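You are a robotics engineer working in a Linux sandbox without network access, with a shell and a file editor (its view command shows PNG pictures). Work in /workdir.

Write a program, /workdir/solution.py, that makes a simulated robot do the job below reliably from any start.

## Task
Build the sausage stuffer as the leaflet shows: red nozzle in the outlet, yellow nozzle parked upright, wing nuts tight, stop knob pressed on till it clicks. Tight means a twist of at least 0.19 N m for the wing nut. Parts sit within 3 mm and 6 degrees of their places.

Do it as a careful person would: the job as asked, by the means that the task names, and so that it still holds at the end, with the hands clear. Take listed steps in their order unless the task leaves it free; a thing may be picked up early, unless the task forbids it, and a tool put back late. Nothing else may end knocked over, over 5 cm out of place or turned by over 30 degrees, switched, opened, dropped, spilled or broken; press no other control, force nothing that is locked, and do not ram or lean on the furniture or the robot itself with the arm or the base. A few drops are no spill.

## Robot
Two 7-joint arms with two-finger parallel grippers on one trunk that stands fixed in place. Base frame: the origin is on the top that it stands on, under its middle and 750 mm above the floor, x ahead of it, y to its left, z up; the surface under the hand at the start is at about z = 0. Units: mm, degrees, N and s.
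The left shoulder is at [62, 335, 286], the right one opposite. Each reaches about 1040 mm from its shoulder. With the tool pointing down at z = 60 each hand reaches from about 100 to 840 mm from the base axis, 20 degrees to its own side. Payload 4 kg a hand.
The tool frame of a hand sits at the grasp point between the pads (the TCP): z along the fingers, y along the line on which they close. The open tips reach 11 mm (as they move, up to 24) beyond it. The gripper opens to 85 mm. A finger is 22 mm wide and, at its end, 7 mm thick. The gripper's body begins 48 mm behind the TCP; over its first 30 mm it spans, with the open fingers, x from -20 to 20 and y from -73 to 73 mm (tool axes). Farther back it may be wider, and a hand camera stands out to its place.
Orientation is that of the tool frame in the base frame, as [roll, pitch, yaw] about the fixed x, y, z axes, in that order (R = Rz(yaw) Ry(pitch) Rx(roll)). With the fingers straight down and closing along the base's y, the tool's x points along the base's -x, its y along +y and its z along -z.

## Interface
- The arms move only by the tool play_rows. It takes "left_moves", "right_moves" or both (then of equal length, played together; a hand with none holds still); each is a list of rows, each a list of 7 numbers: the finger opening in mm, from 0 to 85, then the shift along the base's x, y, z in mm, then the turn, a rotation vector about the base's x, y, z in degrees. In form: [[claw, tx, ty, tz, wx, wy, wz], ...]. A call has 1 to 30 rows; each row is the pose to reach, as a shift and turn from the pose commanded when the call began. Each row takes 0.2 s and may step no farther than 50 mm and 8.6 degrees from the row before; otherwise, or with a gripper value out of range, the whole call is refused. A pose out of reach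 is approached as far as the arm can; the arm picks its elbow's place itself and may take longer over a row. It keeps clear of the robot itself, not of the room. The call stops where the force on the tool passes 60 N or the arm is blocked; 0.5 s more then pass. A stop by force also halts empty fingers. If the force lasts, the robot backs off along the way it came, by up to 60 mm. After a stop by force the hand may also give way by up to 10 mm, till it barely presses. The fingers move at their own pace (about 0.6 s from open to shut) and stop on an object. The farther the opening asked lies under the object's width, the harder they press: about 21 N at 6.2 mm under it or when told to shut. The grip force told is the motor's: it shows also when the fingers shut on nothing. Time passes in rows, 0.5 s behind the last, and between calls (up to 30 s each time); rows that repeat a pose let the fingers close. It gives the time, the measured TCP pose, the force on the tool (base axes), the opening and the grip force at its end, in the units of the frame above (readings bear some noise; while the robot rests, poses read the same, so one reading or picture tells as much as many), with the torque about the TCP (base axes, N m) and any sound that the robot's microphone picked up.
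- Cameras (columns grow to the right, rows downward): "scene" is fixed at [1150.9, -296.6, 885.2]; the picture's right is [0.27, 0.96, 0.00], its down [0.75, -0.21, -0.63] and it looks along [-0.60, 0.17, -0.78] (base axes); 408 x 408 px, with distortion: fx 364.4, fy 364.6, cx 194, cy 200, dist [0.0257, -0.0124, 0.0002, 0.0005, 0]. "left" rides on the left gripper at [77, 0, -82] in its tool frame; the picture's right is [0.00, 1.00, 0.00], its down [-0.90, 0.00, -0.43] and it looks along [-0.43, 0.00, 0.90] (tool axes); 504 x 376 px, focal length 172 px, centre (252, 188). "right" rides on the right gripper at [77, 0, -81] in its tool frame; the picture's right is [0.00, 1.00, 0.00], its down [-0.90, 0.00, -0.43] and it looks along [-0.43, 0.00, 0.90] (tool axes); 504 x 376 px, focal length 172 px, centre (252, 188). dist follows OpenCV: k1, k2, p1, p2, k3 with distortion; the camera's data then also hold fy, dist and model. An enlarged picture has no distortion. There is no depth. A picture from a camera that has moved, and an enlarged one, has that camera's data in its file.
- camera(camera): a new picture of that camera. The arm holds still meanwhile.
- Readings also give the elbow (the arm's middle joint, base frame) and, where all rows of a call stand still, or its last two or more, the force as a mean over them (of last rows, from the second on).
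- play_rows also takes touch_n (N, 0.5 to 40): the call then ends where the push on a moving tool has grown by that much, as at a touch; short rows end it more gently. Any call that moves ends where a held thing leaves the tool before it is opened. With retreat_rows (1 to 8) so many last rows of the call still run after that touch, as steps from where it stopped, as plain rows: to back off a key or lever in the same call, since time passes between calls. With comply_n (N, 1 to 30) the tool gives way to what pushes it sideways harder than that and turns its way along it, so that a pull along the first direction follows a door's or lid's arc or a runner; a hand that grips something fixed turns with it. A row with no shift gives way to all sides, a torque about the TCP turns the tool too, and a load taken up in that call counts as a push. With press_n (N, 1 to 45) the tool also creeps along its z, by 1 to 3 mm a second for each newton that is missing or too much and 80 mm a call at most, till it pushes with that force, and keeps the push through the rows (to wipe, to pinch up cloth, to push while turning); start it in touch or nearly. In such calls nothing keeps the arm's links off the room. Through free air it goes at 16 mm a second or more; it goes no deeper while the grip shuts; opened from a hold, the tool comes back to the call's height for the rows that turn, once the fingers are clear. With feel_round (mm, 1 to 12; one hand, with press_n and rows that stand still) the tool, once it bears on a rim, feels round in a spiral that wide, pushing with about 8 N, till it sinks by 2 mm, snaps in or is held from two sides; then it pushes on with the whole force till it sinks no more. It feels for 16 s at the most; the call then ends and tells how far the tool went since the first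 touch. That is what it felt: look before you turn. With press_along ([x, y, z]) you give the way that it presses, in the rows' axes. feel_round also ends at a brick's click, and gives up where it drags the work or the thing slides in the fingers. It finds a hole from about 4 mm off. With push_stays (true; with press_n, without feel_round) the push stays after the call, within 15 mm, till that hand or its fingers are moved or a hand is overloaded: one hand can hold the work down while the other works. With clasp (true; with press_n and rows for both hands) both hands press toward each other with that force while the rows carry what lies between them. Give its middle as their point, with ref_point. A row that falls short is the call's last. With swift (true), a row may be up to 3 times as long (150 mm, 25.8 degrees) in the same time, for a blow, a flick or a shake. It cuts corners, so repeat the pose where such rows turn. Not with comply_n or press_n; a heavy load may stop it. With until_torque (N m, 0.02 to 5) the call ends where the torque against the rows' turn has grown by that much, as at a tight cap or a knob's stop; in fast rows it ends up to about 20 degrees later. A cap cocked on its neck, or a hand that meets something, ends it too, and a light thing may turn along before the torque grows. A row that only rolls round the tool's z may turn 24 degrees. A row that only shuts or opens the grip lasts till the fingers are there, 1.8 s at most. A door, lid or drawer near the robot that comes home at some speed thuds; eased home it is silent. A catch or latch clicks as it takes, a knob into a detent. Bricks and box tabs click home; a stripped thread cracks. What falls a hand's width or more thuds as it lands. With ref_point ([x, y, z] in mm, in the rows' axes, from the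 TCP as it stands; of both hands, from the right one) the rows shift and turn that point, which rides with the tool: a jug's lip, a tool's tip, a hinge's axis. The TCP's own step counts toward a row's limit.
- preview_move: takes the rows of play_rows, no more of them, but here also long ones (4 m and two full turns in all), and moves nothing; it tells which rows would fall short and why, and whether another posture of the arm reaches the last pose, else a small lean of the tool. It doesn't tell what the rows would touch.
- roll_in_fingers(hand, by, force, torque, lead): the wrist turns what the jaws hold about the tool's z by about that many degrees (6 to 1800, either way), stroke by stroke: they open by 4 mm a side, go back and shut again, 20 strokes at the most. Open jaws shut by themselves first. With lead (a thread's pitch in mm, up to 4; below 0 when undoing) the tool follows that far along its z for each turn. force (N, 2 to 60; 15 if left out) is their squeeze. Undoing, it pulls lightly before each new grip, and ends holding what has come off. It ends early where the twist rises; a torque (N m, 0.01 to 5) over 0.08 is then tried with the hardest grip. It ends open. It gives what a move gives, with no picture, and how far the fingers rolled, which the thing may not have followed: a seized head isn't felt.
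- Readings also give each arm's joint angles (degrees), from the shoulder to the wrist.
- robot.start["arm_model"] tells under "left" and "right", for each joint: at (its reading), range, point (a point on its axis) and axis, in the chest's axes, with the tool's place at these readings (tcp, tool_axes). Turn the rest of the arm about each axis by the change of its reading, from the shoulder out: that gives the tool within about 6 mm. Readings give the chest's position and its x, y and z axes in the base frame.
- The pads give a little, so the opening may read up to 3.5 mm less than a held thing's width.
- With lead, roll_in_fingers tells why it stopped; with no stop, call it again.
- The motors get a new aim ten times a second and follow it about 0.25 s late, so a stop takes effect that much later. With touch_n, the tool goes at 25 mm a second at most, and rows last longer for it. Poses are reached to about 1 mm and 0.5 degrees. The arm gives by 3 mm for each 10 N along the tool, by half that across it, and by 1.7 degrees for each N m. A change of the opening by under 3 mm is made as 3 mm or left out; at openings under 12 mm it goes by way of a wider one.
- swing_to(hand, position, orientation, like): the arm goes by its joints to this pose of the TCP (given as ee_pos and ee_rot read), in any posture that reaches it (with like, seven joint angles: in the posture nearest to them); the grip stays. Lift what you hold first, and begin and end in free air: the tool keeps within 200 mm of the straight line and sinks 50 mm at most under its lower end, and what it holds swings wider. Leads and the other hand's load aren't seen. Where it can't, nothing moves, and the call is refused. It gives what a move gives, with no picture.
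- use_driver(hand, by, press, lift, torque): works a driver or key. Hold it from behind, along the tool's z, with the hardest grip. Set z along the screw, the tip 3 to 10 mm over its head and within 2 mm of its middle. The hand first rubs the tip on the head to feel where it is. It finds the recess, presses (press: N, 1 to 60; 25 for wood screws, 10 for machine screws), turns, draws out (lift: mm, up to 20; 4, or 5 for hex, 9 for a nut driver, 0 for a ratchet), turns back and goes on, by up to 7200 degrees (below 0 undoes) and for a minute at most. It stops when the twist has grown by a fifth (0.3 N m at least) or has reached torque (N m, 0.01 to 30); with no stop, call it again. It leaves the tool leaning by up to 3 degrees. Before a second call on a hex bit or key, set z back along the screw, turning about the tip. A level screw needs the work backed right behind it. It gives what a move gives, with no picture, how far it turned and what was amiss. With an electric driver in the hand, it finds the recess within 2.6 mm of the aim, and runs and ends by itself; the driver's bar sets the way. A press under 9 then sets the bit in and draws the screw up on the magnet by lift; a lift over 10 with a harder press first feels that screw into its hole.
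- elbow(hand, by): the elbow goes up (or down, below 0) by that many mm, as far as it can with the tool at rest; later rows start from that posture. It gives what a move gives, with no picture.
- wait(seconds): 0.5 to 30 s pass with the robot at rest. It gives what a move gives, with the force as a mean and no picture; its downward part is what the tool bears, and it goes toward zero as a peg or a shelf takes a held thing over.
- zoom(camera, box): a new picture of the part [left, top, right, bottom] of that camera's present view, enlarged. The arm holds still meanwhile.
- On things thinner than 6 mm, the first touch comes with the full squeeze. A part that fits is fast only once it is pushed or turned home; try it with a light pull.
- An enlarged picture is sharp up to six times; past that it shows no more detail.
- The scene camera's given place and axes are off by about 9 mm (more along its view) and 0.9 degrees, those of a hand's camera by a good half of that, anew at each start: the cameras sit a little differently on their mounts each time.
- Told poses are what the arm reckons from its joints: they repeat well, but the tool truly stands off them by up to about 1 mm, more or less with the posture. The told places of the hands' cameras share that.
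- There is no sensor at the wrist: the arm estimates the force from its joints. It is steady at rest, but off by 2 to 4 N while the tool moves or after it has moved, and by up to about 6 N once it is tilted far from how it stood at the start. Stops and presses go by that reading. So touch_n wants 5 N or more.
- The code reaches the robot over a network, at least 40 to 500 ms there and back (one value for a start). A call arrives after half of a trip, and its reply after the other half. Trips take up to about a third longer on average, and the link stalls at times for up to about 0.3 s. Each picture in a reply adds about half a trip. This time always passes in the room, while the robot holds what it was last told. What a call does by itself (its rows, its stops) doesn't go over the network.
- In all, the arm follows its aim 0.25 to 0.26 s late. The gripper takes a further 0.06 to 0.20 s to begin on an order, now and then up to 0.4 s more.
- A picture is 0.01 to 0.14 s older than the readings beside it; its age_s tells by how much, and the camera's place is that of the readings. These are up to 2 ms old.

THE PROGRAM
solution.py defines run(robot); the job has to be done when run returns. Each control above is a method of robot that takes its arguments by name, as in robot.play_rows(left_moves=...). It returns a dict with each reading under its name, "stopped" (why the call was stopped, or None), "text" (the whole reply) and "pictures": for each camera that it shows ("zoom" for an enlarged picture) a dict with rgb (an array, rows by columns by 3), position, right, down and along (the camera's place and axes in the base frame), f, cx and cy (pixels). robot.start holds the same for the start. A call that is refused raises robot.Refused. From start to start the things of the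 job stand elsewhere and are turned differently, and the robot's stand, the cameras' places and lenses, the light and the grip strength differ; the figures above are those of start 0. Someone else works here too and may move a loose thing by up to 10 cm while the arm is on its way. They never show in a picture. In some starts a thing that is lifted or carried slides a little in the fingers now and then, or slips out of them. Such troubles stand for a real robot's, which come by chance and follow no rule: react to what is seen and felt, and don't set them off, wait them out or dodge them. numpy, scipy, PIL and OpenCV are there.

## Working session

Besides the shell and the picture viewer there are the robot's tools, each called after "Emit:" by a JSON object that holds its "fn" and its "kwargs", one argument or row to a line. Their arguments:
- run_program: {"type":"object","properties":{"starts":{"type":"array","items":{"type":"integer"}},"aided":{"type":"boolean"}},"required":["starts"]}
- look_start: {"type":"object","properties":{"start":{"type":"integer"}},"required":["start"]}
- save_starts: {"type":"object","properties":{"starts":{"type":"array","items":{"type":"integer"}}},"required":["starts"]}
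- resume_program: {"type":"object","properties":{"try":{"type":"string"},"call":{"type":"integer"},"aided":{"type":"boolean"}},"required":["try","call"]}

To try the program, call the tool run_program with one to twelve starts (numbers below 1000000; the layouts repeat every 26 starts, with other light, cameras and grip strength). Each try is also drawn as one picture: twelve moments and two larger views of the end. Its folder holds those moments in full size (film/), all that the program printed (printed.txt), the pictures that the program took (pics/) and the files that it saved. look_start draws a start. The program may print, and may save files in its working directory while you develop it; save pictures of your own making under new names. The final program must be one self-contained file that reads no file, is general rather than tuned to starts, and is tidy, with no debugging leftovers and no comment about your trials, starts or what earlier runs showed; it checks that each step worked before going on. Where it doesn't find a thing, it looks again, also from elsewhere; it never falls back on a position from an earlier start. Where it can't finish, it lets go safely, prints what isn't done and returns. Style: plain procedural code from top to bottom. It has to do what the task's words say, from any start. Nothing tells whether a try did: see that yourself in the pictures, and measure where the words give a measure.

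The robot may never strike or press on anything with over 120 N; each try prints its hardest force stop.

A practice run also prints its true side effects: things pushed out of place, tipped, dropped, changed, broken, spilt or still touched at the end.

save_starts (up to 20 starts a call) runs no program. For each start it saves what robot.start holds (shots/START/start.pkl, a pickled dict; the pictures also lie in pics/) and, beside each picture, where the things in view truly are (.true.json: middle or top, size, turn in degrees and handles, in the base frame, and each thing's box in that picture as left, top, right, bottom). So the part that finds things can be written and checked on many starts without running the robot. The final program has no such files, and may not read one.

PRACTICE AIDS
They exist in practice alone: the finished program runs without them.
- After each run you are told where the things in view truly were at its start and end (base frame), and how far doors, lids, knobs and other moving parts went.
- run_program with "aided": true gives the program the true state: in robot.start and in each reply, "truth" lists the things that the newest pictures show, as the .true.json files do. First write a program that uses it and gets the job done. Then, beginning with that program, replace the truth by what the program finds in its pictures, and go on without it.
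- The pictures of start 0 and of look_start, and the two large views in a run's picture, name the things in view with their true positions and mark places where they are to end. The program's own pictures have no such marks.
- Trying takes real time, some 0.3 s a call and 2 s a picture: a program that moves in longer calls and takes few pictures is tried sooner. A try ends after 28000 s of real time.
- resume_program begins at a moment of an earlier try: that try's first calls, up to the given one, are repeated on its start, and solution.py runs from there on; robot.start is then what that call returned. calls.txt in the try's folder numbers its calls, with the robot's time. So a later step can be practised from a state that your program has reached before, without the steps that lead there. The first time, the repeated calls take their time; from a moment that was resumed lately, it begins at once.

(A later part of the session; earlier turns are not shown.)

```bash
cd /workdir && ls && wc -l src/*.py && cat /tmp/r2.txt 2>/dev/null | tail -30; ps aux | grep python | head
```

```text
an.py
bedP.pkl
bedP2.pkl
body.py
build.py
cal009.pkl
dry.sh
ed.py
fl.py
kin0.py
lib0.py
m2.py
m3.py
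m_bed.py
m_fin.py
m_parts.py
mfit.py
mont.py
mrun.py
nt.sh
off.py
pics
q.py
q2.py
runs
shots
sim.py
solution.py
src
src_019
src_023
src_031
start0
t.py
t10.py
t11.py
t12.py
t13.py
t14.py
t15.py
t16.py
t17.py
t18.py
t19.py
t2.py
t3.py
t4.py
t5.py
t6.py
t7.py
t8.py
t9.py
tr.py
why.py
   349 src/arm.py
    63 src/dbg.py
    80 src/ex0.py
   186 src/ex1.py
   158 src/ex2.py
    18 src/ex3.py
    11 src/ex4.py
   246 src/find.py
   257 src/geo.py
   166 src/grip.py
   576 src/job.py
   134 src/parts.py
   287 src/scene.py
   217 src/see.py
     3 src/stop.py
  2751 total
023_start164 10 49s ba0.62 cr0.89 | barrel 0.62 err 0 doubt
023_start168 10 233s cr0.86 kn0.77 nu0.79 nu0.65 | knob 0.77 err 1 doubt, nut 1 0.79 err 1 doubt, nut 2 0.65 err 4 doubt
023_start169 10 42s  | nut 2 0.93 err 1 doubt
023_start172 10 36s cr0.89 | nut 2 0.95 err 0 doubt
023_start175 10 35s ba0.81 cr0.90 | 
agent    25874  0.0  0.0   7696  3240 ?        S    12:57   0:00 timeout 560 python3 t19.py 023_start164 023_start168 023_start169 023_start172 023_start175 023_start178 031_start183 031_start185 031_start188 031_start192 031_start193 031_start196 031_start197 031_start199
agent    25901  0.0  0.0   4320  2640 ?        S    13:04   0:00 grep python
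```

```bash
cd /workdir && cat src/geo.py src/parts.py
```

```text
from functools import lru_cache
from itertools import product

import cv2
import numpy as np
from scipy.spatial.transform import Rotation

X, Y, Z = np.eye(3)


# ---------------------------------------------------------------- poses (4 x 4, mm, degrees)

def shift(x=0.0, y=0.0, z=0.0):
    T = np.eye(4)
    T[:3, 3] = x, y, z
    return T


def turn(x=0.0, y=0.0, z=0.0):
    T = np.eye(4)
    T[:3, :3] = cv2.Rodrigues(np.radians(np.array([x, y, z], float)))[0]
    return T


def inv(T):
    return np.linalg.inv(T)


def apply(T, points):
    return np.asarray(points, float) @ T[:3, :3].T + T[:3, 3]


def rotvec(T):
    return Rotation.from_matrix(T[:3, :3]).as_rotvec(degrees=True)


def norm(v):
    return np.linalg.norm(v, axis=-1)


def unit(v):
    return v / np.maximum(norm(v), 1e-9)[..., None]


def heading(v):
    return np.degrees(np.arctan2(v[1], v[0]))


def wrap(angle):
    return (angle + 180) % 360 - 180


def angle_between(a, b):
    return np.degrees(np.arccos(np.clip(unit(a) @ unit(b), -1, 1)))


def tip_onto(a, b):
    """The smallest turn that takes the direction a to b."""
    return turn(*unit(np.cross(a, b) + 1e-9 * np.cross(a, [0.6, 0.8, 0])) * angle_between(a, b))


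def about(point, T):
    return shift(*point) @ T @ shift(*-np.asarray(point))


# ---------------------------------------------------------------- shapes

def solid(kind, outline, place, depth=0.0, colour=None):
    """A body: an outline of (r, z) turned round z, or an outline of (x, y) drawn out along z."""
    outline = np.array(outline, float)
    x, y = outline.T
    if x @ np.roll(y, -1) < y @ np.roll(x, -1):
        outline = outline[::-1]
    if kind == "lathe":
        bounds = [(-x.max(), -x.max(), y.min()), (x.max(), x.max(), y.max())]
    else:
        bounds = [(x.min(), y.min(), -depth / 2), (x.max(), y.max(), depth / 2)]
    corners = apply(place, list(product(*np.transpose(bounds))))
    return dict(kind=kind, outline=outline, place=place, back=inv(place), depth=depth, colour=colour,
                bounds=np.array(bounds), corners=corners)


def lathe(outline, place=np.eye(4), colour=None):
    return solid("lathe", outline, place, colour=colour)


def tube(inner, outer, low, high, place=np.eye(4), colour=None):
    return lathe([(inner, low), (outer, low), (outer, high), (inner, high)], place, colour)


def prism(outline, depth, place=np.eye(4), colour=None):
    return solid("prism", outline, place, depth, colour)


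def box(x0, x1, y0, y1, z0, z1, colour=None):
    return prism([(x0, y0), (x1, y0), (x1, y1), (x0, y1)], abs(z1 - z0), shift(z=(z0 + z1) / 2), colour)


def outline_distance(body, q):
    """Signed distance of plane points from a body's outline, read from a table that is made at first use."""
    if "table" not in body:
        outline = body["outline"].copy()
        if body["kind"] == "lathe":
            outline[outline[:, 0] == 0, 0] = -9
        low = outline.min(0) - 8
        cell = max(0.1, np.ptp(outline, axis=0).max() / 1200)
        mask = np.zeros(((outline.max(0) + 8 - low) / cell).astype(int)[::-1] + 1, np.uint8)
        cv2.fillPoly(mask, [np.round((outline - low) / cell * 16).astype(np.int32)], 1, shift=4)
        table = cv2.distanceTransform(1 - mask, cv2.DIST_L2, 5) - cv2.distanceTransform(mask, cv2.DIST_L2, 5)
        body["table"] = (table + mask) * cell, low, cell
    table, low, cell = body["table"]
    col, row = (q[0] - low[0]) / cell, (q[1] - low[1]) / cell
    c, r = np.clip(col, 0, table.shape[1] - 1), np.clip(row, 0, table.shape[0] - 1)
    near = table[(r + 0.5).astype(int), (c + 0.5).astype(int)]
    far = np.hypot(col - c, row - r) * cell
    return np.where(far > 0, np.maximum(far + 8, np.hypot(far, near)), near)


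def body_distance(body, local):
    x, y, z = np.moveaxis(local, -1, 0)
    if body["kind"] == "lathe":
        return outline_distance(body, (np.hypot(x, y), z))
    a, b = outline_distance(body, (x, y)), np.abs(z) - body["depth"] / 2
    return np.where((a > 0) & (b > 0), np.hypot(a, b), np.maximum(a, b))


def distance(shape, points):
    """Signed distance of points (in the shape's frame) from a list of bodies."""
    return np.min([body_distance(body, apply(body["back"], points)) for body in shape], axis=0)


def corners(shape, T):
    return apply(T, np.concatenate([body["corners"] for body in shape]))


def hull_points(body):
    if "hull" not in body:
        if body["kind"] == "lathe":
            local = [(r * np.cos(t), r * np.sin(t), z) for r, z in body["outline"] for t in np.arange(24) * np.pi / 12]
        else:
            local = [(x, y, z * body["depth"]) for x, y in body["outline"] for z in (-0.5, 0.5)]
        body["hull"] = apply(body["place"], local)
    return body["hull"]


def body_edges(body, eye, round_count, line_count):
    """Points along the creases and the contour of a body: place, direction, length, and whether they can show."""
    e = apply(body["back"], eye)
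    a = body["outline"]
    b = np.roll(a, -1, 0)
    normal = unit(b - a)[:, ::-1] * [1, -1]
    before = np.roll(normal, 1, 0)
    sharp = (normal * before).sum(1) < 0.87
    share = (np.arange(line_count) + 0.5) / line_count
    out = []

    def line(p, q, shows):
        out.append((p + share[:, None] * (q - p), np.tile(unit(q - p), (line_count, 1)),
                    np.full(line_count, norm(q - p) / line_count), np.full(line_count, shows)))

    if body["kind"] == "lathe":
        angles = np.arange(round_count) * 2 * np.pi / round_count
        radial = np.column_stack([np.cos(angles), np.sin(angles), 0 * angles])
        along = np.cross(Z, radial)
        for i, (r, z) in enumerate(a):
            if r > 0:
                sight = np.column_stack([radial @ e - r, np.full(round_count, e[2] - z)])
                one, two = sight @ normal[i] > 0, sight @ before[i] > 0
                out.append((r * radial + z * Z, along, np.full(round_count, 2 * np.pi * r / round_count),
                            (one | two) if sharp[i] else (one != two)))
            if normal[i, 0] > 0.3:
                cos = (r - (e[2] - z) * normal[i, 1] / normal[i, 0]) / max(np.hypot(e[0], e[1]), 1e-6)
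                for side in (-1, 1):
                    t = np.arctan2(e[1], e[0]) + side * np.arccos(np.clip(cos, -1, 1))
                    way = np.array([np.cos(t), np.sin(t), 0])
                    line(r * way + z * Z, b[i, 0] * way + b[i, 1] * Z, abs(cos) < 1)
    else:
        half = body["depth"] / 2
        for i in range(len(a)):
            one, two = (e[:2] - a[i]) @ normal[i] > 0, (e[:2] - a[i]) @ before[i] > 0
            line(np.r_[a[i], -half], np.r_[a[i], half], (one or two) if sharp[i] else (one != two))
            for z in (-half, half):
                line(np.r_[a[i], z], np.r_[b[i], z], one or (e[2] - z) * z > 0)
    points, ways, lengths, shows = (np.concatenate(column) for column in zip(*out))
    return apply(body["place"], points), ways @ body["place"][:3, :3].T, lengths, shows


def shape_edges(shape, eye, round_count=48, line_count=10):
    return [np.concatenate(column) for column in zip(*(body_edges(body, eye, round_count, line_count) for body in shape))]


def hidden(points, eye, screens):
    """Which points are hidden from the eye by screens, a list of (shape, pose)."""
    covered = np.zeros(len(points), bool)
    way, length = unit(eye - points), norm(eye - points)
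    for shape, T in screens:
        back = inv(T)
        for body in shape:
            B = body["back"] @ back
            start, along = apply(B, points), way @ B[:3, :3].T + 1e-9
            one, two = (body["bounds"][0] - start) / along, (body["bounds"][1] - start) / along
            near = np.maximum(np.minimum(one, two).max(1), 0.6)
            far = np.minimum(np.maximum(one, two).min(1), length - 30)
            i = np.flatnonzero((far > near + 0.3) & ~covered)
            if len(i):
                count = int(np.clip((far - near)[i].max() / 1.5, 6, 60))
                steps = near[i, None] + (far - near)[i, None] * (np.arange(count) + 0.5) / count
                covered[i] = (body_distance(body, start[i, None] + steps[..., None] * along[i, None]) < -0.25).any(1)
    return covered


# ---------------------------------------------------------------- pictures

def project(pic, points):
    """Pixel places of base points, and their depths."""
    local = apply(inv(pic["pose"]), points)
    depth = np.maximum(local[..., 2], 1.0)
    return local[..., :2] / depth[..., None] * pic["f"] + pic["centre"], depth


def sample(image, pixels):
    flat = np.asarray(pixels, np.float32).reshape(-1, 2)
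    padded = np.zeros((-(-len(flat) // 1024) * 1024 + 1024, 2), np.float32)
    padded[:len(flat)] = flat
    values = cv2.remap(image, padded.reshape(-1, 1024, 2), None, cv2.INTER_LINEAR, borderMode=cv2.BORDER_REPLICATE)
    return values.reshape(len(padded), -1)[:len(flat)].reshape(pixels.shape[:-1] + image.shape[2:])


def inside(pic, pixels, rim=2):
    height, width = pic["rgb"].shape[:2]
    return ((pixels >= rim) & (pixels <= [width - 1 - rim, height - 1 - rim])).all(-1)


def edge_profile(pic, pixels, normals, reach):
    """Strength (0 to 1) of the edges met along each normal, with the offsets in pixels at which it is read."""
    pitch = max(0.5, reach / 16)
    offsets = np.arange(-np.ceil(reach / pitch) - 3, np.ceil(reach / pitch) + 4) * pitch
    blur = max(0.7, round(pitch * 0.8))
    if blur not in pic["blurred"]:
        pic["blurred"][blur] = cv2.GaussianBlur(np.log(pic["rgb"].astype(np.float32) + 14), (0, 0), blur)
    across = pixels[:, None] + offsets[:, None] * normals[:, None]
    along = (normals[:, ::-1] * [1, -1])[:, None] * max(1.5, blur)
    values = sum(sample(pic["blurred"][blur], across + k * along) for k in (-2, -1, 0, 1, 2)) / 5
    slope = (values[:, 2:] - values[:, :-2]) / (2 * pitch) * (blur + 0.6)
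    grey = slope.mean(-1)
    return np.sqrt(grey ** 2 + 3 * ((slope - grey[..., None]) ** 2).mean(-1)), offsets[1:-1]


def match_edges(pic, pixels, normals, spread):
    """For each model point the offset of the likely picture edge along its normal, and how sure that is."""
    strength, offsets = edge_profile(pic, pixels, normals, 2.5 * spread + 1)
    left, mid, right = strength[:, :-2], strength[:, 1:-1], strength[:, 2:]
    peak = (mid > left) & (mid >= right)
    place = offsets[1:-1] + (offsets[1] - offsets[0]) * (left - right) / np.minimum(2 * (left - 2 * mid + right), -1e-9) * peak
    weight = peak * mid ** 3 / (mid ** 3 + 0.03 ** 3) * (0.5 + np.minimum(mid, 0.25) * 2) * np.exp(-0.5 * (place / spread) ** 2)
    total = (weight ** 2).sum(1) + 1e-9
    return (weight ** 2 * place).sum(1) / total, weight.max(1)


# ---------------------------------------------------------------- the parts, each in its own frame

ALONG_X = turn(y=90)
ROD_Y, ROD_TOP, BOARD_THICK = 66.0, 200.6, 12.0
OUTLET_X, OUTLET_Z = 85.1, 35.0


def mirrored(half):
    return half + [(-x, y) for x, y in half[::-1]]


def nozzle(outer, inner, colour):
    return [lathe([(8.7, 0), (10.3, 0), (11.9, 1.5), (11.9, 25.2), (16.9, 25.2), (16.9, 29.4), (11.8, 29.4), (11.8, 38),
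                   (outer, 60), (outer, 115), (inner, 115), (inner, 60), (8.7, 38)], colour=colour)]


def both_sides(make):
    return [body for side in (-1, 1) for body in make(side)]


UPRIGHT_PLATE = turn(z=90) @ turn(x=90)
SHAPES = {
    "bed": [box(-59.6, 101.4, -84.6, 84.6, 0, 11, "green"), tube(0, 46, 11, 49, colour="green"),
            lathe([(0, 49), (36.35, 49), (36.35, 58.6), (34.3, 62.2), (0, 62.2)]), tube(0, 11.9, 62.15, 62.25),
            lathe([(11.9, 44.5), (20.1, 44.5), (20.1, OUTLET_X), (13.8, OUTLET_X), (11.9, OUTLET_X - 2)],
                  shift(z=OUTLET_Z) @ ALONG_X, "green"),
            tube(12.6, 16.7, 11, 27, shift(72.5, -60.2), "green")]
    + both_sides(lambda s: [tube(0, 7.8, 11, 17, shift(y=s * ROD_Y), "green"),
                            box(78.6, 99.7, s * 25.1, s * 29.8, 11, 49.1, "green"),
                            box(95.7, 99.7, s * 18.7, s * 25.1, 11, 49.1, "green"),
                            lathe([(0, 17), (3.9, 17), (3.9, ROD_TOP - 1.2), (3.1, ROD_TOP), (0, ROD_TOP)],
                                  shift(y=s * ROD_Y))]),
    "board": [box(-430, 450, -215, 125, -BOARD_THICK, 0)],
    "holders": [box(-392, -385, -95, 12, 0, 8), box(-356, -349, -95, 12, 0, 8), tube(13, 19, 0, 14, shift(184, -161)),
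                box(100, 106, -198, -142, 0, 16), box(111, 117, -198, -142, 0, 16),
                box(278, 286, -173, -138, 0, 14), box(365, 373, -173, -138, 0, 14),
                tube(0, 6, 0, 8, shift(-125, -170)), tube(0, 3.3, 8, 17, shift(-125, -170)),
                tube(0, 6, 0, 8, shift(-70, -170)), tube(0, 3.3, 8, 17, shift(-70, -170))],
    "leaflet": [prism([(-96.5, 0), (96.5, 0), (54, 265)], 420, UPRIGHT_PLATE, "grey")],
    "gasket": [tube(37, 43, 0, 6, colour="red")],
    "barrel": [tube(37.75, 40.1, 0, 120.2, colour="black")],
    "piston": [lathe([(0, 0), (35, 0), (36.3, 2.5), (36.2, 14.9), (0, 14.9)], colour="white"),
               lathe([(0, 14.9), (5.85, 14.9), (5.85, 181), (4.4, 184.1), (0, 184.1)])],
    "head": [tube(6.5, 36, 0, 6), tube(6.5, 46, 6, 16, colour="green"),
             lathe([(6.5, 16), (21, 16), (21, 49), (19, 52), (6.5, 52)], colour="green"),
             lathe([(0, 15), (14, 15), (14, 30), (9.2, 34), (9.2, 54), (0, 54)], shift(z=34) @ turn(y=-90), "green"),
             lathe([(0, 54), (5.9, 54), (5.9, 84.4), (5, 85.6), (0, 85.6)], shift(z=34) @ turn(y=-90))]
    + both_sides(lambda s: [tube(4.45, 13, 6, 16, shift(y=s * ROD_Y), "green"),
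                            box(-11, 11, s * 43, s * 60, 6, 16, "green")]),
    "washer": [tube(4.5, 11.5, 0, 4, colour="black")],
    "nut": [tube(4.3, 9, 0, 12, colour="brass")]
    + both_sides(lambda s: [prism([(s * 8, 2.6), (s * 16, 7), (s * 19, 17), (s * 16, 21), (s * 11, 20), (s * 7, 12)],
                                  4, UPRIGHT_PLATE, "brass")]),
    "knob": [lathe([(6, 0), (13, 0), (13, 19.5), (10, 25), (5, 27.2), (0, 28), (0, 11.3), (6, 11.3)], colour="black")],
    "crank": [lathe([(6.4, 1.5), (7.5, 0), (13, 0), (13, 30.2), (6.4, 30.2)], colour="green"),
              box(9, 75.7, -7.7, 7.7, 23.4, 28.9, "green"),
              lathe([(0, 29), (7.8, 29), (12.5, 44), (12.5, 82), (8.6, 90), (0, 90)], shift(70))],
    "red nozzle": nozzle(10.25, 8.4, "red"),
    "yellow nozzle": nozzle(6.4, 4.5, "yellow"),
    "fork": [prism(mirrored([(13, 36), (13, 3), (15.5, 0), (21.5, 0), (24, 3), (24, 46), (13, 46), (13, 66), (10, 70)]), 4, UPRIGHT_PLATE, "brass")],
}
ROUND = ("gasket", "barrel", "piston", "washer", "knob", "red nozzle", "yellow nozzle")
SMALL = ("washer", "nut", "knob")


def surface(shape, spacing):
    """Points spread over a shape's skin, with the colour of each."""
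    points, colours = [], []
    for body in shape:
        a = body["outline"]
        rim = np.concatenate([np.linspace(p, q, int(norm(q - p) / spacing) + 1, endpoint=False)
                              for p, q in zip(a, np.roll(a, -1, 0))])
        if body["kind"] == "lathe":
            local = [(r * np.cos(t), r * np.sin(t), z) for r, z in rim
                     for t in np.linspace(0, 2 * np.pi, 4 * int(np.pi / 2 * r / spacing + 1), endpoint=False)]
        else:
            half = body["depth"] / 2
            grid = np.stack(np.meshgrid(*(np.arange(lo + spacing / 2, hi, spacing) for lo, hi in zip(a.min(0), a.max(0)))))
            cap = grid[:, outline_distance(body, grid) < 0].T
            local = [(x, y, z) for z in np.linspace(-half, half, int(2 * half / spacing) + 2) for x, y in rim]
            local += [(x, y, z) for z in (-half, half) for x, y in cap]
        points.append(apply(body["place"], local))
        colours += [body["colour"] or ""] * len(local)
    points = np.concatenate(points)
    outside = distance(shape, points) > -0.6
    return points[outside], np.array(colours)[outside]


# ---------------------------------------------------------------- the hand

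def tip_reach(width):
    """How far the finger tips stand beyond the TCP; they swing on links."""
    return np.sqrt(57.15 ** 2 - (width / 2 - 5.7) ** 2) - 32.5


@lru_cache(maxsize=8)
def pad_shape(width):
    tip = tip_reach(width)
    outline = mirrored([(11, tip - 37.5)] + [(6.3 + 4.7 * np.cos(a), tip - 4.7 + 4.7 * np.sin(a))
                                            for a in np.radians([0, 22.5, 45, 67.5, 90])])
    return both_sides(lambda s: [prism(outline, 1.6, shift(y=s * (width / 2 + 0.8)) @ turn(x=90)),
                                 prism(outline, 5.0, shift(y=s * (width / 2 + 4.1)) @ turn(x=90))])


@lru_cache(maxsize=8)
def link_shape(width):
    """What lies behind the pads: finger bones, links and palm."""
    h, tip = width / 2, tip_reach(width)
    outer = max(h + 32, 66)
    return both_sides(lambda s: [
        box(-8, 8, s * (h + 6.6), s * (h + 13), tip - 42, tip - 7),
        prism([(s * (h + 1), tip - 37), (s * (h + 13), tip - 38), (s * (h + 14), tip - 47), (s * 22, -85), (s * 5, -85),
               (s * (h - 1), tip - 46)], 39, UPRIGHT_PLATE),
        prism([(s * (h + 10), tip - 41), (s * (h + 32), tip - 45), (s * outer, -72), (s * (outer - 8), -92), (s * 25, -92)],
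              22, UPRIGHT_PLATE)]) + [prism(mirrored([(22, -48), (40, -76), (40, -92)]), 36, UPRIGHT_PLATE)]


WRIST_SHAPE = [lathe([(0, -78), (30, -78), (42, -100), (46, -142), (46, -340), (0, -340)]),
               box(25, 75, -9, 9, -135, -90), box(58, 104, -17, 17, -116, -70), box(25, 84, -47, 47, -182, -146),
               box(-56, -30, -16, 16, -135, -98)]


@lru_cache(maxsize=128)
def hand_points(width):
    """Points on the hand's skin, each with the room in mm that it should keep round it."""
    skins = [(pad_shape(width), 4.5, 0.2), (link_shape(width), 7, 2.0), (WRIST_SHAPE, 14, 7.0)]
    return np.concatenate([np.insert(surface(shape, spacing)[0], 3, room, axis=1) for shape, spacing, room in skins])


@lru_cache(maxsize=None)
def skin(kind, spacing):
    return surface(SHAPES[kind], spacing)
```

```bash
cd /workdir && cat src/see.py
```

```text
# ---------------------------------------------------------------- fitting shapes to pictures

HANDS = ("left", "right")
WORLD = {}
CAMERAS = {}


def new_thing(kind, pose, hand=None, shape=None):
    """A thing's pose is in the base frame, or in the tool frame of the hand that holds it."""
    return dict(kind=kind, shape=SHAPES[kind] if shape is None else shape, pose=pose, hand=hand)


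def placed(thing, tools):
    return tools[thing["hand"]] @ thing["pose"] if thing["hand"] else thing["pose"]


def bounds(thing):
    ends = corners(thing["shape"], np.eye(4))
    return ends.min(0), ends.max(0)


def size(thing):
    return norm(np.ptp(bounds(thing), axis=0)) / 2


def aim(pic):
    pic["pose"] = pic["told"] @ CAMERAS[pic["camera"]]["pose"]
    return pic["pose"][:3, 3]


def screens_in(pic, but=()):
    """All that may hide something in a picture."""
    screens = [(thing["shape"], placed(thing, pic["tools"])) for thing in WORLD.values()
               if not any(thing is other for other in but)]
    for hand, width in pic["widths"].items():
        screens.append((pad_shape(round(width, 1)) + link_shape(round(width)), pic["tools"][hand]))
        if hand != pic["camera"]:
            screens.append((WRIST_SHAPE, pic["tools"][hand]))
    return screens


def visible_edges(pic, shape, T, screens, fine=True):
    """The edge points of a shape that a picture shows: base points, pixels, normals there, and lengths in pixels."""
    eye = pic["pose"][:3, 3]
    points, ways, lengths, shows = shape_edges(shape, apply(inv(T), eye), *((48, 10) if fine else (24, 5)))
    points, ways, lengths = points[shows], ways[shows] @ T[:3, :3].T, lengths[shows]
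    world = apply(T, points)
    pixels, depth = project(pic, world)
    keep = inside(pic, pixels, 4) & (depth > 30) & (distance(shape, points) > -0.35)
    keep[keep] = ~hidden(world[keep], eye, [(shape, T)] + screens)
    along = (project(pic, world[keep] + 0.1 * ways[keep])[0] - pixels[keep]) * 10
    return world[keep], pixels[keep], unit(along)[:, ::-1] * [1, -1], norm(along) * lengths[keep]


def nudged(T, step, centre):
    return shift(*step[:3]) @ about(centre, turn(*step[3:])) @ T


def fit(groups, pics, spreads):
    """Moves groups of things, or cameras, till the things' edges lie on those of the pictures.

    A group is (things, sigma): they move as one, by about sigma (three shifts and three turns) at most.
    The spreads, in mm, say how far from the model an edge is looked for in each round."""
    prior = 1 / np.concatenate([sigma for _, sigma in groups]).astype(float) ** 2
    moved = np.zeros(len(prior))
    for spread in spreads:
        blocks = []
        for pic in pics:
            aim(pic)
            for k, (things, _) in enumerate(groups):
                for thing in things:
                    if thing["shape"]:
                        blocks.append(fit_block(pic, thing, k, groups, spread))
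        blocks = [block for block in blocks if block]
        step = np.zeros(len(prior))
        for _ in range(3):
            H, g = np.diag(prior), -prior * (moved + step)
            for pic, pixels, normals, J, weight, reach in blocks:
                offset, sure = match_edges(pic, pixels + normals * (J @ step)[:, None], normals, reach)
                w = weight * sure
                H, g = H + (J.T * w) @ J, g + (J.T * w) @ offset
            step += np.linalg.solve(H, g)
        moved += step
        for (things, _), part in zip(groups, step.reshape(-1, 6)):
            centre = things[0]["pose"][:3, 3].copy()
            for thing in things:
                thing["pose"] = nudged(thing["pose"], part, centre)
    for pic in pics:
        aim(pic)


def fit_block(pic, thing, k, groups, spread):
    """The edge points of one thing in one picture, and how they move across their edges with each unknown."""
    if thing["kind"] == "pads" and thing["hand"] != pic["camera"]:
        return None
    screens = [] if thing["kind"] == "pads" else screens_in(pic, [thing])
    world, pixels, normals, lengths = visible_edges(pic, thing["shape"], placed(thing, pic["tools"]), screens)
    if len(world) < 5:
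        return None
    local = apply(inv(pic["pose"]), world)
    pull = np.column_stack([normals, -(normals * local[:, :2]).sum(1) / local[:, 2]]) * pic["f"] / local[:, 2:]
    pull = pull @ pic["pose"][:3, :3].T
    J = np.zeros((len(world), 6 * len(groups)))
    for i, (things, _) in enumerate(groups):
        if i == k:
            frame, sign = pic["tools"][thing["hand"]] if thing["hand"] else np.eye(4), 1
        elif things[0] is CAMERAS[pic["camera"]]:
            frame, sign = pic["told"], -1
        else:
            continue
        way = sign * pull @ frame[:3, :3]
        arm = apply(inv(frame), world) - things[0]["pose"][:3, 3]
        J[:, 6 * i:6 * i + 6] = np.column_stack([way, np.radians(np.cross(arm, way))])
    scale = pic["f"] / np.median(local[:, 2])
    weight = np.minimum(lengths / 6, 2)
    weight *= min(1, 1.2 * size(thing) / weight.sum()) / max(max(spread, 0.2) * scale, 1.2) ** 2
    return pic, pixels, normals, J, weight, max(spread * scale, 0.9)


def edge_maps(pic, blur):
    """Direction of the picture's edges as a doubled angle, weak edges counting less, smeared over blur pixels."""
    blur = max(round(2 * np.log2(max(blur, 0.7))), -1)
    if blur not in pic["edges"]:
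        size = 2 ** (blur / 2)
        smooth = cv2.GaussianBlur(np.log(pic["rgb"].astype(np.float32) + 14), (0, 0), max(0.8, size / 2))
        grey = smooth.mean(-1, keepdims=True)
        layers = np.concatenate([grey, smooth - grey], -1)
        gx, gy = (cv2.Sobel(layers, cv2.CV_32F, *order) / 8 * (max(0.8, size / 2) + 0.6) for order in ((1, 0), (0, 1)))
        xx, yy, xy = (gx * gx).sum(-1), (gy * gy).sum(-1), (gx * gy).sum(-1)
        field = np.dstack([xx - yy, 2 * xy]) / (xx + yy + 0.04 ** 2)[..., None]
        pic["edges"][blur] = cv2.GaussianBlur(field, (0, 0), size * 0.7)
    return pic["edges"][blur]


def edge_scores(pic, world, normals, lengths, shifts, blur):
    """For each shift of the edge points, the length of edge (in pixels) that the picture bears out."""
    field = sample(edge_maps(pic, blur), project(pic, world + shifts[:, None])[0])
    doubled = np.column_stack([normals[:, 0] ** 2 - normals[:, 1] ** 2, 2 * normals[:, 0] * normals[:, 1]])
    return (field * doubled).sum(-1) @ lengths


def grid(reach, step, axes=(X, Y)):
    line = np.arange(-np.ceil(reach / step), np.ceil(reach / step) + 1) * step
    steps = np.array(list(product(line, repeat=len(axes))))
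    return steps[norm(steps) <= reach + step / 2] @ np.array(axes)


def scan(thing, pics, poses, shifts, step):
    """The best of some poses, each tried with all the shifts, by the edges that the pictures bear out."""
    best = (-np.inf, thing["pose"])
    screens = [screens_in(pic, [thing]) for pic in pics]
    for T in poses:
        scores = np.zeros(len(shifts))
        for pic, in_front in zip(pics, screens):
            aim(pic)
            frame = pic["tools"][thing["hand"]] if thing["hand"] else np.eye(4)
            world, _, normals, lengths = visible_edges(pic, thing["shape"], frame @ T, in_front, False)
            if len(world):
                scale = pic["f"] / np.median(project(pic, world)[1])
                scores += edge_scores(pic, world, normals, lengths, shifts @ frame[:3, :3].T, 0.6 * step * scale)
                scores -= 0.1 * lengths.sum()
        if scores.max() > best[0]:
            best = scores.max(), shift(*shifts[np.argmax(scores)]) @ T
    return best


def narrow_down(thing, pics, reach, axes, pivot=None, axis=Z, swing=0):
    """Scans ever more finely for a thing, up to reach mm along the axes and swing degrees about an axis."""
    radius = size(thing) * 2 / 3
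    pivot = apply(inv(thing["pose"]), thing["pose"][:3, 3] if pivot is None else pivot)
    while True:
        step = max(reach / (6 if len(axes) < 3 else 4), 0.35)
        count = int(min(np.ceil(swing / np.degrees(1.3 * step / radius)), 9))
        centre = apply(thing["pose"], pivot)
        poses = [about(centre, turn(*axis * angle)) @ thing["pose"] for angle in np.linspace(-swing, swing, 2 * count + 1)]
        thing["pose"] = scan(thing, pics, poses, grid(reach, step, axes), step)[1]
        if step < 0.55:
            return
        reach, swing = 1.8 * step, 1.3 * swing / max(count, 1)


def agreement(thing, pics):
    """The share (0 to 1) of a thing's visible edges that the pictures bear out."""
    found = total = 0.0
    for pic in pics:
        aim(pic)
        screens = [] if thing["kind"] == "pads" else screens_in(pic, [thing])
        world, pixels, normals, lengths = visible_edges(pic, thing["shape"], placed(thing, pic["tools"]), screens)
        if len(world):
            scale = pic["f"] / np.median(project(pic, world)[1])
            found += edge_scores(pic, world, normals, lengths, np.zeros((1, 3)), max(0.3 * scale, 0.7))[0]
            total += lengths.sum()
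    return found / max(total, 40)


def in_view(thing, pic):
    """The length in mm of those edges of a thing that a picture should show."""
    aim(pic)
    world, _, _, lengths = visible_edges(pic, thing["shape"], placed(thing, pic["tools"]), screens_in(pic, [thing]), False)
    return lengths @ project(pic, world)[1] / pic["f"]


def calibrate_on_pads(hand, pics):
    """A first correction of a hand camera's told place, from where it sees its own finger pads."""
    pads = new_thing("pads", np.eye(4), hand, pad_shape(round(pics[0]["widths"][hand], 1)))
    for reach, step in ((17, 1.2), (2.5, 0.5)):
        shifts = grid(reach, step, (X, Y, 1.5 * Z))
        scores = 0
        for pic in pics:
            aim(pic)
            world, _, normals, lengths = visible_edges(pic, pads["shape"], pic["tools"][hand], [], False)
            scores = scores + edge_scores(pic, world, normals, lengths, -shifts @ pic["told"][:3, :3].T, 5 * step)
        CAMERAS[hand]["pose"] = shift(*shifts[np.argmax(scores)]) @ CAMERAS[hand]["pose"]
    fit([([CAMERAS[hand]], [2, 2, 2, 0.5, 0.5, 0.5]), ([pads], [0.05] * 6)], pics, (0.6, 0.4, 0.25, 0.15))
    return pads
```

```bash
cd /workdir && cat src/find.py
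```

```text
# ---------------------------------------------------------------- finding things

LYING = turn(y=-90)
RESTS = {  # the ways in which a thing lies at rest, the usual one first
    "bed": [np.eye(4)],
    "leaflet": [np.eye(4)],
    "gasket": [np.eye(4)],
    "barrel": [np.eye(4), LYING],
    "piston": [np.eye(4), turn(y=-100.5)],
    "head": [np.eye(4), turn(x=150), turn(x=210), turn(y=-160), turn(y=145)],
    "washer": [np.eye(4)],
    "nut": [np.eye(4), turn(x=57), LYING @ turn(z=22), LYING @ turn(z=-22), turn(x=180)],
    "knob": [np.eye(4), LYING, turn(x=180)],
    "crank": [turn(x=90), turn(x=-90)],
    "red nozzle": [LYING, turn(y=-94), turn(y=-78), np.eye(4)],
    "fork": [np.eye(4), LYING],
    "yellow nozzle": [np.eye(4), turn(y=-97), turn(y=-78)],
}
HOLDER_PLACES = {"washer": [(-125, -170), (-70, -170)], "fork": [(108, -170)]}  # in the board's frame
HOLDER_HEIGHTS = {"gasket": 8.0, "washer": 8.0, "red nozzle": 5.0}
CLEAR_SHARE = {"head": 0.6, "fork": 0.6, "nut": 0.6, "bed": 0.7}  # of its edges, what a good picture shows; else 0.78
SURE, LIKELY = 0.88, 0.5


def ramp(value, low, high):
    return np.clip((value - low) / (high - low), 0, 1)


def lattice(low, high, step):
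    """Points in rows and columns over a rectangle at z = 0."""
    x, y = np.meshgrid(np.arange(low[0], high[0], step), np.arange(low[1], high[1], step))
    return np.dstack([x, y, 0 * x])


def cover(pic, screens, margin):
    """A mask of the pixels that lie on some shapes or within a margin of them."""
    aim(pic)
    mask = np.zeros(pic["rgb"].shape[:2], np.uint8)
    for shape, T in screens:
        for body in shape:
            pixels, depth = project(pic, apply(T, hull_points(body)))
            if depth.min() > 1:
                cv2.fillConvexPoly(mask, cv2.convexHull(np.clip(pixels, -2e4, 2e4).round().astype(np.int32)), 1)
    return (cv2.distanceTransform(1 - mask, cv2.DIST_L2, 3) <= margin).astype(np.float32)


def unexplained(pic, thing):
    """A mask of the pixels where a thing may show: those that the hands and the other known things leave free."""
    beneath = [] if thing["kind"] == "leaflet" else [WORLD.get("board"), WORLD.get("holders")]
    return 1 - cover(pic, screens_in(pic, [thing] + beneath), 1.5)


def colour_map(pic, colour):
    """How much each pixel looks like a colour, with the board taken as grey."""
    if not pic["colours"]:
        logs = np.log(cv2.GaussianBlur(pic["rgb"].astype(np.float32), (0, 0), 0.9) + 5)
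        grey = np.full(3, np.median(logs))
        if "board" in WORLD:
            board, taken = WORLD["board"], cover(pic, screens_in(pic, [WORLD["board"]]), 2)
            pixels = project(pic, apply(board["pose"], lattice(*bounds(board), 7).reshape(-1, 3)))[0]
            pixels = pixels[inside(pic, pixels) & (sample(taken, pixels) < 0.5)]
            if len(pixels) > 12:
                grey = np.median(sample(logs, pixels), axis=0)
        red, green, blue = np.moveaxis(logs - grey.astype(np.float32), -1, 0)
        a, b, light = red - green, blue - green, (red + green + blue) / 3
        plain = ramp(np.hypot(a, b), 0.3, 0.15)
        pic["colours"] = dict(
            green=ramp(a, -0.06, -0.2) * ramp(b, 0.05, -0.1), red=ramp(a + 0.7 * b, 0.25, 0.45),
            yellow=ramp(b, -0.5, -0.7) * ramp(a, 0.55, 0.4) * ramp(light, -1.0, -0.7),
            brass=ramp(b, -0.33, -0.48) * ramp(a, 0.1, 0.2) * ramp(a, 0.6, 0.48) * ramp(light, -0.1, -0.4),
            black=plain * np.interp(light, [-1.3, -0.85, -0.5], [1, 0.6, 0]).astype(np.float32),
            white=plain * ramp(light, 0.1, 0.24), grey=plain * ramp(light, -0.9, -0.6))
    return pic["colours"][colour]


@lru_cache(maxsize=None)
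def paint(kind):
    """The main colour of a thing, and points of its skin that have it."""
    points, colours = skin(kind, 12 if kind == "leaflet" else 3)
    colour = colours[colours != ""][0]
    points = points[colours == colour]
    return colour, points[::len(points) // 200 + 1]


def colour_contrast(thing, pics):
    """By how much more a thing's painted skin shows its colour than the rim round it does."""
    colour, points = paint(thing["kind"])
    within, around = [], [0.0]
    for pic in pics:
        eye, T = aim(pic), placed(thing, pic["tools"])
        pixels, depth = project(pic, apply(T, points))
        seen = inside(pic, pixels)
        seen[seen] = ~hidden(apply(T, points[seen]), eye, screens_in(pic, [thing]))
        within += list(sample(colour_map(pic, colour), pixels[seen]))
        gap = max(1.5 * pic["f"] / depth.mean(), 2)
        rim = cover(pic, [(thing["shape"], T)], 5 * gap) - cover(pic, [(thing["shape"], T)], gap)
        around += list(colour_map(pic, colour)[rim * unexplained(pic, thing) > 0][::7])
    return np.sum(within) / max(len(within), 20) - np.mean(around)


def match(thing, pics):
    """How well the pictures' edges bear a thing's pose out; 1 is as well as can be expected."""
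    return agreement(thing, pics) / CLEAR_SHARE.get(thing["kind"], 0.78)


def likeness(thing, pics):
    return match(thing, pics) * (0.3 + 0.7 * ramp(colour_contrast(thing, pics), 0, 0.35))


def showing(pics, point, rim=0):
    """The pictures that show a base point, the sharpest first."""
    for pic in pics:
        aim(pic)
    seen = [pic for pic in pics if inside(pic, project(pic, point)[0], rim)]
    return sorted(seen, key=lambda pic: project(pic, point)[1] / pic["f"])


def beside_board(points):
    """How far base points lie outside the board's outline; below 0 they are over it."""
    if "board" not in WORLD:
        return -np.ones(np.shape(points)[:-1])
    local = apply(inv(WORLD["board"]["pose"]), points)
    return outline_distance(SHAPES["board"][0], np.moveaxis(local, -1, 0)[:2])


def floor_under(point, overhang=0):
    """The height of the board at a point, or of the table where that is more than overhang mm beside the board."""
    board = WORLD["bed"]["pose"][2, 3] if "bed" in WORLD else BOARD_THICK
    return board - BOARD_THICK * (beside_board(point) > overhang)


def floors_for(kind, point, on_holder=True):
    """The heights at which a thing near a point may lie: on the board, on the table or on its holder."""
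    floors = {floor_under(point, overhang) for overhang in (-12, 12)}
    return floors | {max(floors) + HOLDER_HEIGHTS.get(kind, 0) * on_holder}


def lowest(kind, T):
    return min(apply(T, hull_points(body))[:, 2].min() for body in SHAPES[kind])


def resting(kind, R, point, floor):
    """The pose of a thing that lies on the floor, turned by R, with its painted middle over a point."""
    centre = apply(R, paint(kind)[1].mean(0))
    return shift(point[0] - centre[0], point[1] - centre[1], floor - lowest(kind, R)) @ R


def colour_spots(thing, pics, plane, count):
    """The places over a lattice at which the pictures hold most of a thing's colour; those far off the board count less."""
    kind = thing["kind"]
    colour, points = paint(kind)
    step = norm(plane[0, 1] - plane[0, 0])
    spread = np.sqrt(np.sort(points.var(0))[1:].mean()) / step
    middles = [apply(resting(kind, R, (0, 0), 0), points.mean(0))[2] for R in RESTS[kind][:2]]
    masks, peaks = [unexplained(pic, thing) for pic in pics], 0
    for height in {round(z / 12) * 12 + lift for z in middles for lift in (-8, 4)}:
        total = weight = 0
        for pic, mask in zip(pics, masks):
            pixels = project(pic, plane + height * Z)[0]
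            free = sample(mask, pixels) * inside(pic, pixels)
            total, weight = total + free * sample(colour_map(pic, colour), pixels), weight + free
        share = total / (weight + 0.5)
        peaks = np.maximum(peaks, cv2.GaussianBlur(share, (0, 0), spread) - cv2.GaussianBlur(share, (0, 0), 2.2 * spread))
    if kind != "leaflet":
        peaks = peaks * np.interp(beside_board(plane), [25, 50, 130], [1, 0.4, 0.15])
    spots = []
    while len(spots) < count and peaks.max() > 0.012:
        spots.append(plane[np.unravel_index(np.argmax(peaks), peaks.shape)])
        peaks[norm(plane - spots[-1]) < max(2 * spread * step, 16)] = 0
    return spots


def ways_to_lie(kind, oddness):
    """How a thing may be turned: in its usual way (oddness 0), in its other ways (1), or leaning on something anyhow (2)."""
    if oddness == 2:
        return [turn(y=-tilt) @ turn(z=side) for tilt in range(10, 180, 20) for side in np.arange(
            0, 1 if kind in ROUND else 180, 22 / np.sin(np.radians(tilt)))]
    return RESTS[kind][1:] + [turn(y=14) @ RESTS[kind][0], turn(x=14) @ RESTS[kind][0]] if oddness else RESTS[kind][:1]


def poses_at(kind, spot, oddness):
    """Sets of poses in which a thing may lie at a spot; each set holds one way to lie, turned to all sides."""
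    sets = []
    for R, height in product(ways_to_lie(kind, oddness), floors_for(kind, spot, not oddness)):
        upright = R[2, 2] ** 2 > 0.99
        whole = 1 if upright and kind in ROUND else 180 if upright and kind in ("nut", "fork") else 360
        sets.append([resting(kind, turn(z=yaw) @ R, spot, height) for yaw in range(0, whole, 20 if kind in SMALL else 12)])
    return sets


def look_alikes(thing):
    """A thing's pose and, for the gear head, the half turn from it, which only the shaft tells apart."""
    return [thing["pose"]] + [thing["pose"] @ turn(z=180)] * (thing["kind"] == "head")


def try_spot(thing, pics, spot, oddness):
    """The best pose of a thing near a spot, after its likeness."""
    reach = 6 + size(thing) / 4
    views = showing(pics, spot, -30)[:3]
    sigma = ([2, 2, 0.7, 1, 1, 4], [3, 3, 3, 5, 5, 5], [3, 3, 3, 12, 12, 12])[oddness]
    spreads = (2.2, 1.6) * (oddness == 2) + (1.2, 0.7, 0.5, 0.3)
    best = 0.0, thing["pose"]
    tries = [scan(thing, views, poses, grid(reach, reach / 7), reach / 7) for poses in poses_at(thing["kind"], spot, oddness)]
    for _, thing["pose"] in sorted(tries, key=lambda found: -found[0])[:8 if oddness == 2 else 3] if views else []:
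        narrow_down(thing, views, reach / 4, (X, Y), apply(thing["pose"], np.mean(bounds(thing), axis=0)), Z, 10)
        fit([([thing], sigma)], views, spreads)
        for thing["pose"] in look_alikes(thing):
            best = max(best, (likeness(thing, views) * (0.92 if oddness else 1), thing["pose"]), key=lambda found: found[0])
    return best


def find(kind, pics, plane, not_at=(), near=None):
    """Searches pictures for a thing that isn't among the known ones. Gives it with its likeness.

    Its holders are tried first. Pictures from near a given place are searched at few spots, but for all ways to lie."""
    thing = new_thing(kind, np.eye(4))
    holders = [apply(WORLD["board"]["pose"], (*place, 0)) for place in HOLDER_PLACES.get(kind, [])]
    taken = [middle(other) for other in WORLD.values() if other["kind"] == kind] + list(not_at)
    spots = [spot for spot in holders + colour_spots(thing, pics, plane, 26 if kind in SMALL else 14)
             if all(norm((spot - other)[:2]) > 20 for other in taken)]
    counts = len(spots), 8 + len(holders)
    if near is not None:
        spots = [spot for spot in spots if norm((spot - near)[:2]) < size(thing) + 35][:2]
        spots, counts = spots + [near * [1, 1, 0] + floor_under(near) * Z], (3, 3, int(kind in SMALL))
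    best = 0.0, thing["pose"]
    for oddness, count in enumerate(counts):
        for spot in spots[:count]:
            if best[0] < (SURE if near is None else 1.05):
                best = max(best, try_spot(thing, pics, spot, oddness), key=lambda found: found[0])
    thing["pose"] = best[1]
    return thing, best[0]


def board_plane(margin=130, step=3):
    low, high = bounds(WORLD["board"])
    return apply(WORLD["board"]["pose"], lattice(low - margin, high + margin, step))


def find_board(pics):
    """The board that the bed stands on."""
    board = new_thing("board", WORLD["bed"]["pose"].copy())
    narrow_down(board, pics, 110, (X, Y), None, Z, 20)
    fit([([board], [5, 5, 0.1, 0.01, 0.01, 1])], pics, (3, 2, 1))
    return board, match(board, pics)
```

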